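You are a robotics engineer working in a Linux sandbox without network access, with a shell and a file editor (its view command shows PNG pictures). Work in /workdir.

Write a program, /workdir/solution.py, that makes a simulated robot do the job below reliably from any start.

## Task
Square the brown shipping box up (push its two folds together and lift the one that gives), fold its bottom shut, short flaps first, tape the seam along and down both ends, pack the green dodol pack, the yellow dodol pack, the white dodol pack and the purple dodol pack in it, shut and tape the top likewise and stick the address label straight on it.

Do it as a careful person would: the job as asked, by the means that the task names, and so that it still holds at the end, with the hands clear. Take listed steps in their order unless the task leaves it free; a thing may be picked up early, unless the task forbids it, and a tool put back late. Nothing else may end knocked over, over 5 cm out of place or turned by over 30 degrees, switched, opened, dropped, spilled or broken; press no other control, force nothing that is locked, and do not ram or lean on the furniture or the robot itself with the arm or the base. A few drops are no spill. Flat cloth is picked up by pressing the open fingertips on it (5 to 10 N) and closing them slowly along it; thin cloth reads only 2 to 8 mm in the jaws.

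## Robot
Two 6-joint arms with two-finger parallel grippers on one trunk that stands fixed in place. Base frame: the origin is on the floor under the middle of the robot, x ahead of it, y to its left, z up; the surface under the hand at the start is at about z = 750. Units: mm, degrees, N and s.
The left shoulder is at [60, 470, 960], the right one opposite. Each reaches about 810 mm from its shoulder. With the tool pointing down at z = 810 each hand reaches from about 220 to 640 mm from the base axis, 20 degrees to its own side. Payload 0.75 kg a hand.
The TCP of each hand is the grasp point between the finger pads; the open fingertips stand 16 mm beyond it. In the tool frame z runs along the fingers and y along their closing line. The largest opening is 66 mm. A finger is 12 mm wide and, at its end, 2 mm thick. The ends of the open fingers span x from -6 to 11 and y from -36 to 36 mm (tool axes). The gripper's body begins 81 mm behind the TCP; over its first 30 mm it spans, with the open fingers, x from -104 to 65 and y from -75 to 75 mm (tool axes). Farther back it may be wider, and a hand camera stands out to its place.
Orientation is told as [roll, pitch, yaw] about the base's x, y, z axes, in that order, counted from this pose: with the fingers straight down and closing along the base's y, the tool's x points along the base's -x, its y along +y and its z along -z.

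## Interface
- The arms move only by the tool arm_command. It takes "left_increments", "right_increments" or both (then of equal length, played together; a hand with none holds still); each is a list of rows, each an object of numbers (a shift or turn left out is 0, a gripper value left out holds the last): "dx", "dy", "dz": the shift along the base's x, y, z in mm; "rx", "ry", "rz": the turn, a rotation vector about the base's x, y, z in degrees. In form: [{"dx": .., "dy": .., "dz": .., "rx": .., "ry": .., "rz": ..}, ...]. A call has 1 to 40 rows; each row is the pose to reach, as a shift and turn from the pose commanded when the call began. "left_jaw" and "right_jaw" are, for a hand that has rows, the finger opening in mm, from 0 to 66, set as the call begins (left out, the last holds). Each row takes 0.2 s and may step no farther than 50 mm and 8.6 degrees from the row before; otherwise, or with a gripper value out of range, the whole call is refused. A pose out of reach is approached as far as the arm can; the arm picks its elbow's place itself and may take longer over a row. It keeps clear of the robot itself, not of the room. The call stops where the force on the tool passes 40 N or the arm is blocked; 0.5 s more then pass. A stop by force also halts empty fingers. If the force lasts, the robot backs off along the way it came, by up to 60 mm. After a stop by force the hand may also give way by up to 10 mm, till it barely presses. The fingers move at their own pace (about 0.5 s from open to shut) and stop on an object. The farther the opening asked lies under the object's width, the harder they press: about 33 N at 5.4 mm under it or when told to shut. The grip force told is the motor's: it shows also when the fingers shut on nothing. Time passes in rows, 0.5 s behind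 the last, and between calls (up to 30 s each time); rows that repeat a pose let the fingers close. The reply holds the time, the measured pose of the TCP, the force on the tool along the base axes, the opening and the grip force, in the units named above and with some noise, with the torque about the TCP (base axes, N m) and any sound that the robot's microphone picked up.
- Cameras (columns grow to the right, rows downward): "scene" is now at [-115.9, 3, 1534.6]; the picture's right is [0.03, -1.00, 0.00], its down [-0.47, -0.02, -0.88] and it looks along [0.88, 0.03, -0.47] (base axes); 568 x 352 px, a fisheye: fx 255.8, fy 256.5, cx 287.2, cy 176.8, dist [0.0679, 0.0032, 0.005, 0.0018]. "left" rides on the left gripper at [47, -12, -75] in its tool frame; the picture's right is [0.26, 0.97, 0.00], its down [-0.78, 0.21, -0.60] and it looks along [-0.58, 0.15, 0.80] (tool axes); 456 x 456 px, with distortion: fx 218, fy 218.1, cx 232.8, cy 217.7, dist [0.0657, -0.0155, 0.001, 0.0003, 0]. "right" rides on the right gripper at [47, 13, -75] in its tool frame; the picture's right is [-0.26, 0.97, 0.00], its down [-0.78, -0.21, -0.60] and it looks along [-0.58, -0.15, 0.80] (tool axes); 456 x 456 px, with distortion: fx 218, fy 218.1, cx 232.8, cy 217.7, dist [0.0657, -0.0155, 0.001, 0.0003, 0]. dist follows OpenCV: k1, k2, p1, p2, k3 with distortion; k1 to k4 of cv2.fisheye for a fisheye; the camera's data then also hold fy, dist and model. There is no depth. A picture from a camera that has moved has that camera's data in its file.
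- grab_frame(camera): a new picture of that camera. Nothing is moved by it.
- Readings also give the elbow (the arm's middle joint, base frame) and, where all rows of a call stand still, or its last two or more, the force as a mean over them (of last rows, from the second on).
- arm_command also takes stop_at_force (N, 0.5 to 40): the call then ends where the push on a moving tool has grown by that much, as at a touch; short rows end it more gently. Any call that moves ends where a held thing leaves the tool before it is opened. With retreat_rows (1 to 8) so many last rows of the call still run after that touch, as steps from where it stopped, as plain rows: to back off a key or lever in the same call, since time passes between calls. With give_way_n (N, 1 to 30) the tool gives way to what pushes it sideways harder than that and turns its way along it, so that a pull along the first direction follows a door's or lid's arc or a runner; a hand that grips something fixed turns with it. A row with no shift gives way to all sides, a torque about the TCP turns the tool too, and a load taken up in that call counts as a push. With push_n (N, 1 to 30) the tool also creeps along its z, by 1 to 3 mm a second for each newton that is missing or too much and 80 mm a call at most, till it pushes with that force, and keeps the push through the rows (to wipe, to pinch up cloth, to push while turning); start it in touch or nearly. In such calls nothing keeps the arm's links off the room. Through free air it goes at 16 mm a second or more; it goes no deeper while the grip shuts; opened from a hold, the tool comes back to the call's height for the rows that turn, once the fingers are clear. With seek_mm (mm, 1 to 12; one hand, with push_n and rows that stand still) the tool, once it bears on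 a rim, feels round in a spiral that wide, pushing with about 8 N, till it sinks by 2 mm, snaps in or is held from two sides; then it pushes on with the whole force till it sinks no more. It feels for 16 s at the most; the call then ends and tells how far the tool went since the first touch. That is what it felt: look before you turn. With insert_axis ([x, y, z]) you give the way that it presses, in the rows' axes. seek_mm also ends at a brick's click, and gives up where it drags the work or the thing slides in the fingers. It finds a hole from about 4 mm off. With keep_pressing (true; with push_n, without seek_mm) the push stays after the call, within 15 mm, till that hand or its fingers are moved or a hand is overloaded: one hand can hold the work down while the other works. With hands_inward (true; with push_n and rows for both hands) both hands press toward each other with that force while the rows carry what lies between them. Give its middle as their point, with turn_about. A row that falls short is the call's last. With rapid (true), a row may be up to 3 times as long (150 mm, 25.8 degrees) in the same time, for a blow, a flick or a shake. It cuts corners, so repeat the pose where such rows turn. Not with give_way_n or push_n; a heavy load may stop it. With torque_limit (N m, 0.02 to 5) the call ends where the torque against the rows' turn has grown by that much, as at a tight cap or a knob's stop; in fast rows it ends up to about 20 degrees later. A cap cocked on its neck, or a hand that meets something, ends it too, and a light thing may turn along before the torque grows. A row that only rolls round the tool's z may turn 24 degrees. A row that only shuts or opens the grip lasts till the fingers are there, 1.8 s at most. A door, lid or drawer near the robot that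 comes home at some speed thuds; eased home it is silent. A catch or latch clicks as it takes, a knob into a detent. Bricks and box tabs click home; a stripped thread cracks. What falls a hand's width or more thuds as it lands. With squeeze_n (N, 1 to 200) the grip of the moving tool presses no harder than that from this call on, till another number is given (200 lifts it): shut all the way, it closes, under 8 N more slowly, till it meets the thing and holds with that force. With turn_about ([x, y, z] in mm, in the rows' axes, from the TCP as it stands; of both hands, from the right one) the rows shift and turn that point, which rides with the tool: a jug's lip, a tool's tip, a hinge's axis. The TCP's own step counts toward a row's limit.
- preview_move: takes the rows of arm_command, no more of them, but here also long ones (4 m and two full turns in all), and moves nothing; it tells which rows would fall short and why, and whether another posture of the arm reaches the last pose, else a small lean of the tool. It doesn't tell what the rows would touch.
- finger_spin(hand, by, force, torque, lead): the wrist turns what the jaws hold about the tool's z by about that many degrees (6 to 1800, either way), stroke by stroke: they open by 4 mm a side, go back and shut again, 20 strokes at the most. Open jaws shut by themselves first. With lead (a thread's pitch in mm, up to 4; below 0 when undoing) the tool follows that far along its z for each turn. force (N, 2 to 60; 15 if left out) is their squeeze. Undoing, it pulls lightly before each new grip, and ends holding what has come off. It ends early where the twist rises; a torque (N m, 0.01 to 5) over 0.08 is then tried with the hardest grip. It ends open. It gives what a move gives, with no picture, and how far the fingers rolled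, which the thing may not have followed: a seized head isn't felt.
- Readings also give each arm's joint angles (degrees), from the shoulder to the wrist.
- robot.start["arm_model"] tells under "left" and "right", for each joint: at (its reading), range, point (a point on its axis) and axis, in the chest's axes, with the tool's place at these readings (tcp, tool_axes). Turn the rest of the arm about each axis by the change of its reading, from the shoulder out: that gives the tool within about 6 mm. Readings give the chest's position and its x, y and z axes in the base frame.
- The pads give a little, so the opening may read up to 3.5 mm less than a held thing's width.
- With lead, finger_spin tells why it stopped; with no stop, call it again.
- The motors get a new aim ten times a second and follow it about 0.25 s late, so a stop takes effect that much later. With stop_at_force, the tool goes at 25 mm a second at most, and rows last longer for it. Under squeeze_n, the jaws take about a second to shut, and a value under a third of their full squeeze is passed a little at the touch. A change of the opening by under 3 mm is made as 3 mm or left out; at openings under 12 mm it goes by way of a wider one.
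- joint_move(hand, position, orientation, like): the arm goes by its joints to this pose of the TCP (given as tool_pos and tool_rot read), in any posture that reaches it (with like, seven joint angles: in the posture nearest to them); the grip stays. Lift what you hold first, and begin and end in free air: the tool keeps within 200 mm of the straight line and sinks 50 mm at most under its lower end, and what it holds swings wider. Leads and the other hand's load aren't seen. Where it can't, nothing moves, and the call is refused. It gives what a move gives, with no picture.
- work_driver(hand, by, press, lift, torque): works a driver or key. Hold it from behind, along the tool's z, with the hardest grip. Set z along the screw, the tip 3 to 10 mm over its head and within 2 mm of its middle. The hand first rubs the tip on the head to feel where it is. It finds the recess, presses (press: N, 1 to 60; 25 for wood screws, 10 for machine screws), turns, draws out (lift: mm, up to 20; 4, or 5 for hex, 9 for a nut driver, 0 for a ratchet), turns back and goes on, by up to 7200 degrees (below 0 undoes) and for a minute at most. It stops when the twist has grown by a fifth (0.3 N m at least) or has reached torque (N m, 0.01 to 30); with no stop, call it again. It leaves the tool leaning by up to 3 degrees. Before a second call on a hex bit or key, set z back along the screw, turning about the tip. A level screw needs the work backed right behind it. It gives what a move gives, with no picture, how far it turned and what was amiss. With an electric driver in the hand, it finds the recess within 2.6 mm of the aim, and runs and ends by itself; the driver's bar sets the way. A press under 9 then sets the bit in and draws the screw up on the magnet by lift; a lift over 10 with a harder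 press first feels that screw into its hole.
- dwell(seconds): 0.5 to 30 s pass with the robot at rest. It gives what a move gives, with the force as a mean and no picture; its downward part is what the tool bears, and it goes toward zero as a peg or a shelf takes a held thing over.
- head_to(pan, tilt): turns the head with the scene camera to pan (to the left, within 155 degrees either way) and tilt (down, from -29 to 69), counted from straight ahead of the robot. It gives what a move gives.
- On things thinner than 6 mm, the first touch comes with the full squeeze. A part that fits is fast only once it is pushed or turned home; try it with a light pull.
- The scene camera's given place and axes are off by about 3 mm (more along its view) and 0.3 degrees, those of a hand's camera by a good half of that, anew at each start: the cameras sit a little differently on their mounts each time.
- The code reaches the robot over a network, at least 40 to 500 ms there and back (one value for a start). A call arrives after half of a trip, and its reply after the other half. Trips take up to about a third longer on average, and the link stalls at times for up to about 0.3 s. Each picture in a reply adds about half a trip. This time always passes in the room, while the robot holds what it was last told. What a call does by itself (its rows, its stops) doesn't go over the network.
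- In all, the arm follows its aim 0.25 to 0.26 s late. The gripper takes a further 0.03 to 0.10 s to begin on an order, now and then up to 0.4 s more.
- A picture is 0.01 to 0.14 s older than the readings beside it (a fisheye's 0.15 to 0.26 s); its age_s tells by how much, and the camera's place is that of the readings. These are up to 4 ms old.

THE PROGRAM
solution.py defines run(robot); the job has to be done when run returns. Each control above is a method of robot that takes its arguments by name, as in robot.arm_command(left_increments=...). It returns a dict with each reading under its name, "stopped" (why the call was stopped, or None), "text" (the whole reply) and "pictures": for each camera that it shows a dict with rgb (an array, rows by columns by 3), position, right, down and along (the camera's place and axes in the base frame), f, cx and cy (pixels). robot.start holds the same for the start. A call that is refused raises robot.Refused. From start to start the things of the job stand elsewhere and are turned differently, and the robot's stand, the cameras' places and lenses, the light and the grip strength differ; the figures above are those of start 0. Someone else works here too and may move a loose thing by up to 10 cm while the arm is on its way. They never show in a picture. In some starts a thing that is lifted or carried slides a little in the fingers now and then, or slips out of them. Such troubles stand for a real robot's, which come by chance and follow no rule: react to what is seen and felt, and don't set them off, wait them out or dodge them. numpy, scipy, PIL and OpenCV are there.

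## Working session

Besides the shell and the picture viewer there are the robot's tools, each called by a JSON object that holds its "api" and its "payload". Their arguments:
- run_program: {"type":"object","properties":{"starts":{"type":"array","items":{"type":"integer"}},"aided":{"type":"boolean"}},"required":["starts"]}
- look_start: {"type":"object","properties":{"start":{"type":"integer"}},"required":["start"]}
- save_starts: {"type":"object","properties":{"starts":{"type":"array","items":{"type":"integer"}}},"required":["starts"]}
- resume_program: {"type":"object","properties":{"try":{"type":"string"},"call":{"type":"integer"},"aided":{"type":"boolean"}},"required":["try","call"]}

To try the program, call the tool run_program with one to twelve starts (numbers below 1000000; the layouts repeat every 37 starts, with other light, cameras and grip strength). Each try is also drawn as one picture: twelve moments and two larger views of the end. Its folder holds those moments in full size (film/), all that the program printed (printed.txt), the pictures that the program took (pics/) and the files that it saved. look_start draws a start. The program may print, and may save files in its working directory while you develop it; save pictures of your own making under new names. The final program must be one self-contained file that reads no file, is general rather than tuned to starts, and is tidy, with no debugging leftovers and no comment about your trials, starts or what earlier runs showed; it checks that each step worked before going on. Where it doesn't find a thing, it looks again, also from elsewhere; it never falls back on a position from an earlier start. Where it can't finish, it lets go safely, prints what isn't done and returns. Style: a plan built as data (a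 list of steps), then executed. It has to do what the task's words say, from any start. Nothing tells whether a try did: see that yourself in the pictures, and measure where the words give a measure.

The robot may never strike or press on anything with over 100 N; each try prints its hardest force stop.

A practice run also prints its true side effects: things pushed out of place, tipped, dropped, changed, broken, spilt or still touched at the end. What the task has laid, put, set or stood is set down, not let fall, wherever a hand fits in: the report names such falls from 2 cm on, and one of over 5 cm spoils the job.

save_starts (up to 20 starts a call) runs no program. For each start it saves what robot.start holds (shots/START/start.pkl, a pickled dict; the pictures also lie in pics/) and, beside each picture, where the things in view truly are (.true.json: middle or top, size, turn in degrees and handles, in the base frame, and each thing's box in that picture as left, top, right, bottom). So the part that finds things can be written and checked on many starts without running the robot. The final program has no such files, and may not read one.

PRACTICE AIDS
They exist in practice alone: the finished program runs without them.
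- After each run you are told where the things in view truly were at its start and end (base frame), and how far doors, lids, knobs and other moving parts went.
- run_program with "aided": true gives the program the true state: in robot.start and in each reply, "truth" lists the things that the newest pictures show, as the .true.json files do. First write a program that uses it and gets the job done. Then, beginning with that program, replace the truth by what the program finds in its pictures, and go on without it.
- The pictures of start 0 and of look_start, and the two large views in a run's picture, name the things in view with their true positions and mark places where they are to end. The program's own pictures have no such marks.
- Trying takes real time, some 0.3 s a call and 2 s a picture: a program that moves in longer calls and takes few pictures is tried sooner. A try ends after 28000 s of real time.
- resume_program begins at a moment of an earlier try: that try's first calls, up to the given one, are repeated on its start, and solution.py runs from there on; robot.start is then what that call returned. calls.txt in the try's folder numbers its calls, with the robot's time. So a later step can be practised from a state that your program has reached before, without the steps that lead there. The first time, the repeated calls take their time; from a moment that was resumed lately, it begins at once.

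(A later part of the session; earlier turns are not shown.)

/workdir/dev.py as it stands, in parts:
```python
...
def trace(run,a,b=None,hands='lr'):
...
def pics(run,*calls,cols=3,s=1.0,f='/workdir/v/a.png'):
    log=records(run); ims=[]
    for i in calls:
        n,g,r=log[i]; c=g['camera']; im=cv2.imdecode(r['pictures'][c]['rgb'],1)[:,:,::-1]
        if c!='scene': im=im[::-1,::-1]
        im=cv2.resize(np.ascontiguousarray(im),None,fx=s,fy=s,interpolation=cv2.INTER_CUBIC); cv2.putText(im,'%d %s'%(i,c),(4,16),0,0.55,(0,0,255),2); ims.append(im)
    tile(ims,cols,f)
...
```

```bash
cd /workdir; cat v/dry.txt | sed 's/l:\([gywp]\)>[^ ]*/\1/g; s/r:\([gywp]\)>[^ ]*/R\1/g' | cut -c1-200 | head -12; python3 -c "
from dev import *
trace('063_start20',128,137); trace('063_start19',150,160)
pics('063_start19',152,153,154,157,158,159)"; cat exp/e16.py
```

```text
0 st 385,-40 g y w p slide box 422,-262,-73>422,-262,-83 sq 416,-212,-83 label left -20 -1 FAILED stick the label on: the right hand has no room or no reach at the box t996 cpu6
1 st 385,-40 g y w p sq 445,-127,-102 label left 0 +1 FAILED stick the label on: the right hand has no room or no reach at the box t983 cpu5
2 st 370,-45 g y w p slide box 440,-277,-90>440,-257,-80 sq 436,-233,-80 label left -20 -1 slide box 370,-45,-26>370,-65,-14 label left -20 -1 FAILED stick the label on: the right hand has no room or 
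3 st 385,-40 g y w p slide box 490,-177,-90>470,-177,-90 sq 470,-152,-90 label left 0 +1 FAILED stick the label on: the right hand has no room or no reach at the box t1005 cpu6
4 st 385,-40 g y w p slide box 490,-177,-90>470,-177,-90 sq 470,-152,-90 label left 0 +1 FAILED stick the label on: the right hand has no room or no reach at the box t989 cpu5
5 st 385,-40 g y w p slide box 440,-177,-90>440,-137,-80 sq 440,-137,-80 label left 0 -1 FAILED stick the label on: the right hand has no room or no reach at the box t988 cpu15
6 st 385,-40 g y w p slide box 456,-292,-121>416,-232,-91 sq 416,-207,-91 label left 0 +1 FAILED stick the label on: the right hand has no room or no reach at the box t995 cpu8
7 st 385,-40 g y w p slide box 430,-160,-77>430,-100,-77 sq 430,-100,-77 label left 0 +1 FAILED stick the label on: the right hand has no room or no reach at the box t995 cpu11
8 st 385,-40 g y w p slide box 504,-154,-67>504,-114,-77 sq 499,-89,-77 label left 0 +1 FAILED stick the label on: the right hand has no room or no reach at the box t1009 cpu12
9 st 385,-40 g y w p slide box 444,-295,-93>424,-275,-73 sq 395,-179,-73 label left 0 -1 FAILED stick the label on: the right hand has no room or no reach at the box t1004 cpu6
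10 st 385,-40 g y w Rp slide box 498,-247,-107>478,-227,-77 sq 462,-154,-77 label left 0 +1 FAILED stick the label on: the right hand has no room or no reach at the box t995 cpu7
11 st 385,-40 g y w p slide box 490,-277,-90>470,-257,-70 sq 461,-234,-70 label left -20 -1 FAILED stick the label on: the right hand has no room or no reach at the box t996 cpu6
128 pic scene
129 arm_c t418 l [398 175 779] F[ 2 -1  4] j0.0 | r [ 421 -249  779] F[3 0 5] j66.0
130 arm_c t420 l [399 159 763] F[-7  6  4] j0.0 | r [ 422 -238  766] F[ -8 -13  13] j66.0
131 arm_c t424 l [413 149 803] F[ 3 -2  0] j0.0 | r [ 438 -232  899] F[7 4 1] j66.0 stopped in row 18 (right hand): the force on the tool passed its limit at 40 N (the readings are from after the stop); the commanded pose is now the measured one
132 joint t425 l [412 149 803] F[ 0  1 -6] j0.0 | r [ 438 -232  899] F[7 3 1] j66.0
133 joint t426 l [413 149 803] F[ 0 -1 -6] j0.0 | r [ 437 -232  898] F[-4 -3  0] j66.0
134 pic scene
135 pic left
136 pic right
150 arm_c t482 l [ 365   85 1022] F[-1  1  2] j65.5 | r [ 380 -224 1043] F[11  3  0] j66.0
151 arm_c t483 l [ 365   85 1022] F[-1  1  1] j65.5 | r [ 369 -236 1034] F[11  3  0] j66.0
152 pic left
153 pic right
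154 pic scene
155 arm_c t486 l [364  85 978] F[1 0 4] j65.5 | r [ 372 -237  984] F[2 0 6] j66.0
156 arm_c t491 l [381  -4 936] F[-8  5 29] j65.8 | r [ 384 -147  938] F[-13  -7  28] j65.9
157 pic scene
158 pic left
159 pic right

def run(robot):
    b = begin(robot)
    B = boxpose(snap(b, "scene", "s0").reply)
    def rep(tag, cam="scene"): boxtruth(snap(b, cam, tag).reply, tag + " t%.0f" % b.reply["time_s"])
    c = B[:3, 3]; yaw = math.degrees(math.atan2(B[1, 0], B[0, 0])) + 90
    S = pose(rot(UP, yaw), (c[0], c[1], 923))
    def finger(h, a, r, tilt, off=3.5):
        s = SIDE[h]; a = math.radians(a)
        u, w = r * math.sin(a) - off * math.cos(a), r * math.cos(a) + off * math.sin(a)
        return S @ touching(tool_axes(lean(-90 * s, tilt), (s, 0, 0)), (0, s * (110 - u), w), (11, 0, 16))
    def both(a, off=3.5): return {h: finger(h, a, 50, np.interp(a, (70, 90, 130, 150), (28, 25, 15, 10)), off) for h in SIDE}
    def go(*states, **kw): return b.go({h: [s[h] for s in states] for h in SIDE}, **kw)
    pre = both(70, 25)
    for h in SIDE: b.swing(h, shifted(pre[h], (0, SIDE[h] * 10, 70)))
    go(pre); b.settle("left", "right")
    for top, secs in ((128, 30), (128, 60), (128, 120), (138, 20), (148, 20)):
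        go(*[both(a) for a in (75, 90, 105, 120, top)], step=10)
        for k in range(max(1, secs // 30)): b.call("dwell", seconds=min(secs, 30))
        rep("a%d" % top)
        go(both(110), both(85), pre, step=12); rep("rest")
        if secs == 120 or top == 148:
            b.call("dwell", seconds=30); rep("later")
```

View /workdir/v/a.png

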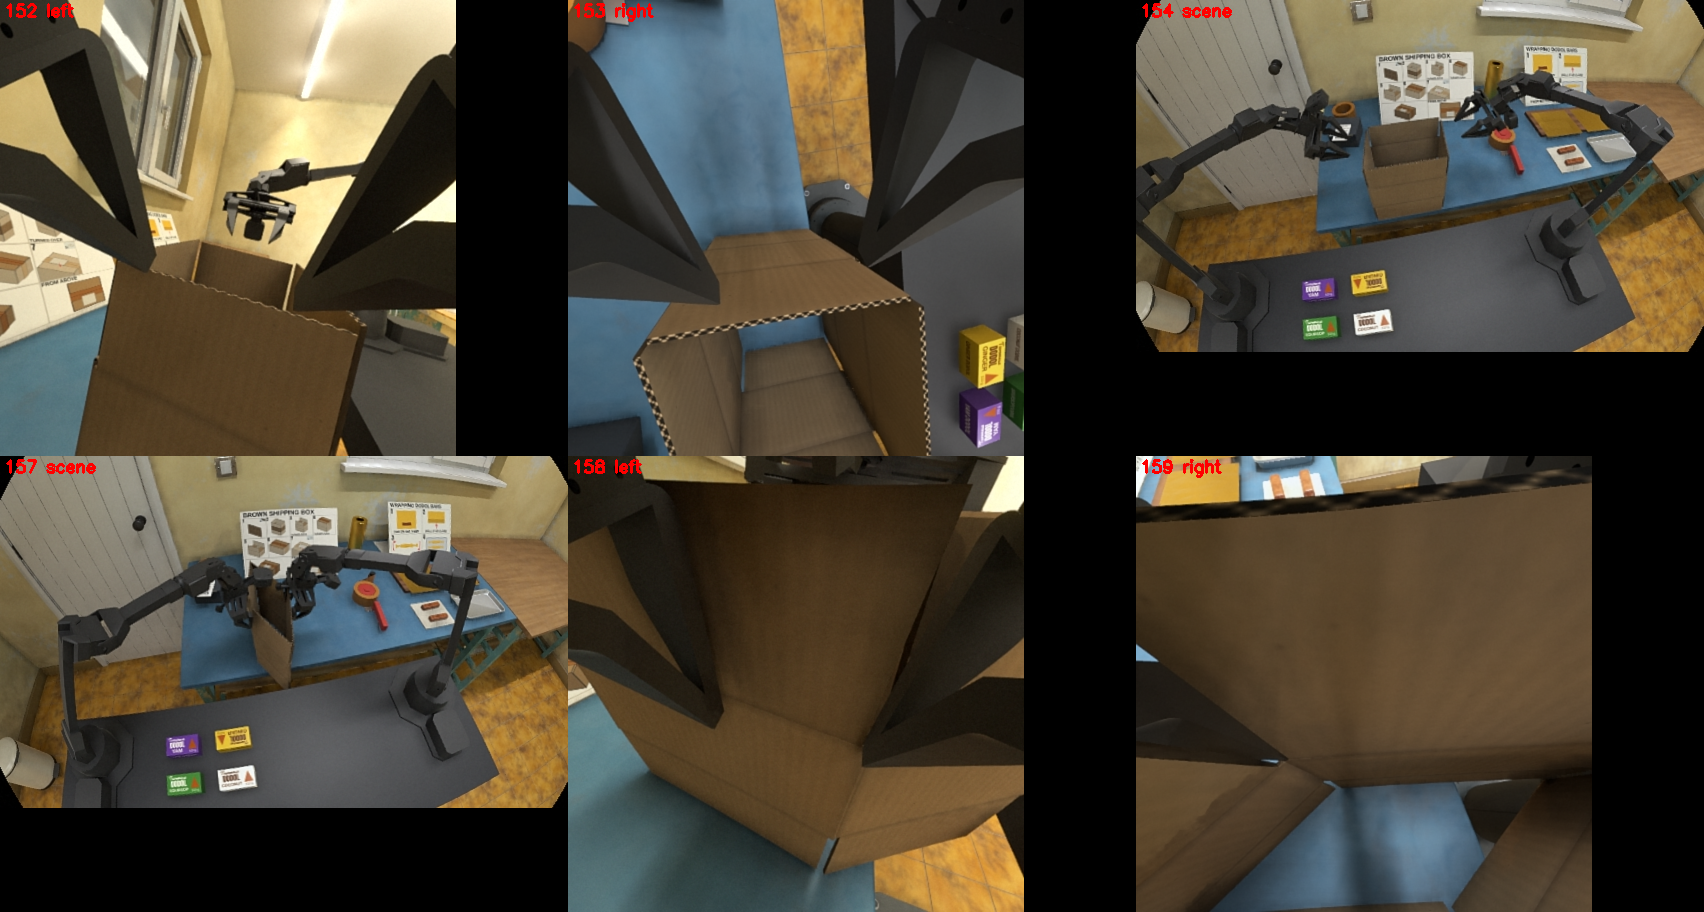

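```bash
cd /workdir; ls runs | head -20; cut -c1-260 runs/013*/printed.txt | head -30; cat exp/e4.py; for r in 007 008 009; do cut -c1-220 runs/${r}*/printed.txt | head -24; echo; done
```

```text
003_start3
004_start3
005_start3
006_start26
007_start26
008_start26
009_start26
010_start26
011_start26
012_start26
013_start26
014_start26
015_start26
016_start26
017_start26
018_start26
019_start26
020_start26
021_start26
022_start26
down l t14 [443.2  31.1 766.8] e [ 0.2 -2.6  3.7] 1.0 F [-4.  3.  5.] w 0.0
down r t14 [ 440.1 -392.7  772.9] e [0.1 0.1 1.3] 0.4 F [0. 0. 4.] w 66.0
in A [443.1   9.1 758.3] C [ 442.  -366.5  762.7] theta 26 [-13.1  18.4   7. ] [-10.4  -9.4   3.6]
 box [442.0, -100.0, 752.0] yaw -90.0 tilt 0 lw=2 bw=178 ltf=0 lbf=0 ftf=0 fbf=0 btf=0 bbf=0
t12 A [441.3  11.5 763.7] C [ 443.4 -363.3  786.1] theta 26 [10.9 -4.4 -6.6] [-2.8 -6.1 -7.4]
 box [442.0, -97.0, 763.0] yaw -90.0 tilt 3 lw=2 ltf=0 bw=178 lbf=0 ftf=0 fbf=0 btf=0 bbf=0
t30 A [446.9  -2.9 778.9] C [ 443.4 -375.   823.2] theta 27 [-3.  10.9 -6.2] [ -1.3 -10.3  -6.8]
 box [446.0, -111.0, 785.0] yaw -91.0 tilt 6 lw=2 bw=178 ltf=0 lbf=0 ftf=0 fbf=0 btf=0 bbf=0
t60 A [448.8 -34.2 809.8] C [ 444.1 -365.4  877.5] theta 58 [-7.9 11.1  0.6] [-2.9 -3.7 -5.1]
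 box [443.0, -148.0, 780.0] yaw -90.0 tilt 14 lw=63 ltf=0 lbf=0 bw=116 rbf=0 btf=0 bbf=0 ftf=0 fbf=0
t90 A [439.3 -73.2 832.7] C [ 441.5 -330.   910. ] theta 94 [-13.5  14.    1.6] [-1.4 -2.7 -6.4]
 box [439.0, -178.0, 791.0] yaw -91.0 tilt 20 lw=92 rw=92 ltf=0 lbf=0 bw=87 rbf=0 btf=0 bbf=0 ftf=0 fbf=0
t112 A [ 440.9 -100.   850. ] C [ 441.5 -301.8  918.1] theta 116 [-14.1  16.5   0.7] [-10.4  -6.4  -1.2]
 box [440.0, -201.0, 799.0] yaw -91.0 tilt 26 lw=115 rw=115 ltf=0 lbf=0 bw=65 rbf=0 btf=0 bbf=0 ftf=0 fbf=0
relax A [438.7 -74.9 770.8] C [ 441.5 -304.8  919.4] theta 91 [ 3.  -2.6  2.8] [ 2.   0.2 -5.1]
 box [438.0, -188.0, 759.0] yaw -90.0 tilt 3 lw=89 rw=89 ltf=0 lbf=0 bw=90 rtf=0 rbf=0 btf=0 bbf=0 fbf=0
off A [439.6 -43.  801.6] C [ 440.5 -332.1 1005.9] theta 47 [ 10.8 -10.9  -6.9] [-2.2 -0.3 -6.8]
 box [438.0, -186.0, 752.0] yaw -90.0 tilt 0 lw=54 ltf=0 lbf=0 bw=125 btf=0 bbf=0 fbf=0 rw=54 rtf=0 rbf=0
wait A [439.4 -42.1 805.7] C [ 441.4 -332.7 1012.2] theta 45 [ 3.4 -3.3 -3.4] [ 3.   1.  -0.4]
 box [438.0, -186.0, 752.0] yaw -90.0 tilt 0 lw=54 ltf=0 lbf=0 bw=125 btf=0 bbf=0 fbf=0 rw=54 rtf=0 rbf=0

def run(robot):
    b = begin(robot)
    b.call("head_to", pan=-12, tilt=52)
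    x0, yA, yB, yC = 440, 13, -207, -367
    L = lambda y, z: down((x0, y, z), -90, 35)
    Rr = lambda y, z, t=35: down((x0, y, z), 90, t)
    tipoff = lambda T: shifted(T, -16 * T[:3, 2])
    b.go({"left": [tipoff(L(yA + 20, 850))], "right": [tipoff(Rr(yC - 22, 850))]}); show(b, "a")
    b.go({"left": [tipoff(L(yA + 20, 780))], "right": [tipoff(Rr(yC - 22, 780))]}); show(b, "b")
    b.settle("left", "right"); show(b, "b2")
    snap(b, "left", "l0"); snap(b, "right", "r0")
    b.go({"left": [tipoff(L(yA + 18, 756))], "right": [tipoff(Rr(yC - 20, 756))]}, step=10); show(b, "c")
    b.settle("left", "right"); show(b, "c2")
    snap(b, "left", "l1"); snap(b, "right", "r1")
    b.go({"left": [tipoff(L(yA + 4, 756))], "right": [tipoff(Rr(yC + 2, 756))]}, step=5); show(b, "d")
    boxtruth(snap(b, "scene", "s0").reply)
    snap(b, "left", "l2"); snap(b, "right", "r2")
    a0 = 2
    for k, a1 in enumerate((8, 16, 30, 60, 90, 100)):
        path = [tipoff(Rr(yB - 150 * math.cos(math.radians(a)), 751 + 150 * math.sin(math.radians(a)), 35 + a * 0.3)) for a in np.linspace(a0, a1, 5)[1:]]
        b.go({"right": path}, step=10); show(b, "e%d" % a1)
        boxtruth(snap(b, "scene", "s%d" % (k + 1)).reply)
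        a0 = a1
    snap(b, "left", "l3"); snap(b, "right", "r3")
    b.go({"right": [shifted(b["right"].aim, (0, -120, 0))]}, step=10)
    boxtruth(snap(b, "scene", "s7").reply)
    b.call("dwell", seconds=10)
    boxtruth(snap(b, "scene", "s8").reply)

a l t7 [441.3  42.1 865.5] e [ 1.3 -0.1  2.4] 0.5 F [-11.   8.   1.] w 66.0
a r t7 [ 439.9 -397.8  863.9] e [-0.1  0.4  0.8] 0.2 F [-9.  1.  1.] w 66.0
b l t9 [441.8  43.9 793.6] e [1.8 1.8 0.5] 0.3 F [ 4. -2.  2.] w 66.0
b r t9 [ 440.3 -398.8  794.4] e [ 0.3 -0.6  1.2] 0.4 F [ 4. -1.  5.] w 65.7
b2 l t13 [441.1  42.7 792.2] e [ 1.1  0.6 -0.9] 0.2 F [ 8. -7. -3.] w 66.0
b2 r t13 [ 440.3 -397.8  793.6] e [0.3 0.4 0.4] 0.6 F [1. 1. 6.] w 66.0
c l t16 [442.7  40.8 772.7] e [2.7 0.6 3.6] 0.3 F [-8.  8.  4.] w 66.0
c r t16 [ 442.8 -394.3  779.7] e [ 2.8  1.9 10.6] 2.5 F [-10.   0.  21.] w 65.1
stopped: stopped in row 1 (right hand): the force on the tool passed its limit at 40 N (the readings are from after the stop); the commanded pose is now the measured one
c2 l t21 [439.3  38.6 768.5] e [-0.2  0.3 -0.2] 0.2 F [ 3. -2. -2.] w 66.0
c2 r t21 [ 448.2 -394.7  779.1] e [1.  0.3 0.1] 0.4 F [-7.  1. 21.] w 65.4
d l t24 [438.6  26.9 769.2] e [-1.4  0.8  0.1] 0.4 F [-12.  10.   5.] w 66.0
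d r t24 [ 446.8 -372.4  772.8] e [6.8 1.8 3.7] 1.7 F [ 4.  2. 21.] w 66.0
 lw=2 rw=2 rtf=0 lbf=0 bw=178 ltf=0 rbf=0 btf=0 fbf=0 bbf=0
e8 l t27 [439.5  27.1 769.4] e [-0.5  1.   0.3] 0.3 F [-8. 10.  6.] w 66.0
e8 r t27 [ 436.5 -372.2  772.5] e [ -3.5  -7.  -12. ] 3.1 F [ 8. -5. -3.] w 66.0
 lw=2 rw=2 lbf=0 bw=178 rbf=0 ltf=0 rtf=0 fbf=0 bbf=0 ftf=0
e16 l t29 [440.   27.5 769.4] e [-0.   1.4  0.3] 0.2 F [-7. 10.  6.] w 66.0
e16 r t29 [ 431.4 -371.4  784.2] e [ -8.6 -10.  -20.4] 4.1 F [ 5. -6. -7.] w 66.0
 lw=2 rw=2 rbf=0 lbf=0 bw=178 ltf=0 rtf=0 bbf=0 fbf=0 ftf=0
e30 l t32 [443.1  30.9 769.3] e [3.1 4.7 0.2] 0.2 F [-5. 12. 11.] w 66.0
e30 r t32 [ 434.  -364.6  816.2] e [ -6.  -16.6 -21.3] 4.1 F [  1. -13.  -4.] w 66.0
 lw=19 rw=19 lbf=0 ltf=0 rbf=0 bw=160 rtf=0 bbf=0 fbf=0 ftf=0
e60 l t35 [444.   32.9 768.7] e [ 4.   6.7 -0.4] 0.5 F [-5. 16. 10.] w 66.0

g r t20 [ 416.  -524.1  776. ] e [ 1.1 -0.1  1. ] 0.5 F [-8.  1.  2.] w 49.9
shut r t22 [ 414.4 -524.5  775.5] e [-0.5 -0.5  0.5] 0.5 F [-5.  1.  3.] w 21.7
32.9
 [('red tape gun', {'centre': [459.0, -500.0, 779.0], 'size': [307.0, 125.0, 58.0], 'yaw': 11.0, 'tilt': 0, 'foot_top_z': [750.0, 808.0], 'handles': [[371.0, -534.0, 779.0]]})]
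lift r t25 [ 415.6 -525.1  837.5] e [ 0.7 -1.   2.5] 0.6 F [ -2.   1. -11.] w 21.7
 [('red tape gun', {'centre': [463.0, -501.0, 824.0], 'size': [307.0, 125.0, 58.0], 'yaw': 9.0, 'tilt': 19, 'foot_top_z': [746.0, 901.0], 'handles': [[379.0, -533.0, 854.0]]})]
hang r t33 [ 547.7 -256.  1038.4] e [-1.3 -0.  -1.6] 0.6 F [17. -0. -8.] w 21.7
hang r t34 [ 548.4 -255.6 1039. ] e [-0.6  0.4 -1. ] 0.5 F [-0. -1. -9.] w 21.7
 [('red tape gun', {'centre': [565.0, -228.0, 988.0], 'size': [307.0, 125.0, 58.0], 'yaw': 91.0, 'tilt': 127, 'foot_top_z': [848.0, 1129.0], 'handles': [[549.0, -284.0, 1063.0]]})]
 [('red tape gun', {'centre': [566.0, -227.0, 990.0], 'size': [307.0, 125.0, 58.0], 'yaw': 91.0, 'tilt': 127, 'foot_top_z': [850.0, 1131.0], 'handles': [[549.0, -284.0, 1065.0]]})]
[[  -0.     1.    -0.   567. ]
 [  -0.    -0.    -1.  -258.7]
 [  -1.    -0.     0.   992.9]
 [   0.     0.     0.     1. ]] [-0.  -0.1 -0.2  0.2 -0.1 -0.1] [-0.12, 0.09, 0.18]
```

```bash
cd /workdir; ls; wc -l prog/*
```

```text
__pycache__
bd.sh
dev.py
dry.py
ed.py
exp
mk.sh
mont.py
old
pics
prog
runs
shots
solution.py
src
start0
tables.json
tables0.json
v
    17 prog/00_head.py
   251 prog/10_geometry.py
   198 prog/20_shapes.py
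   237 prog/30_arms.py
   273 prog/40_view.py
   270 prog/50_world.py
   338 prog/60_paths.py
   127 prog/70_room.py
   348 prog/80_steps.py
    44 prog/90_run.py
    96 prog/95_debug.py
    40 prog/96_devrun.py
  2239 total
```

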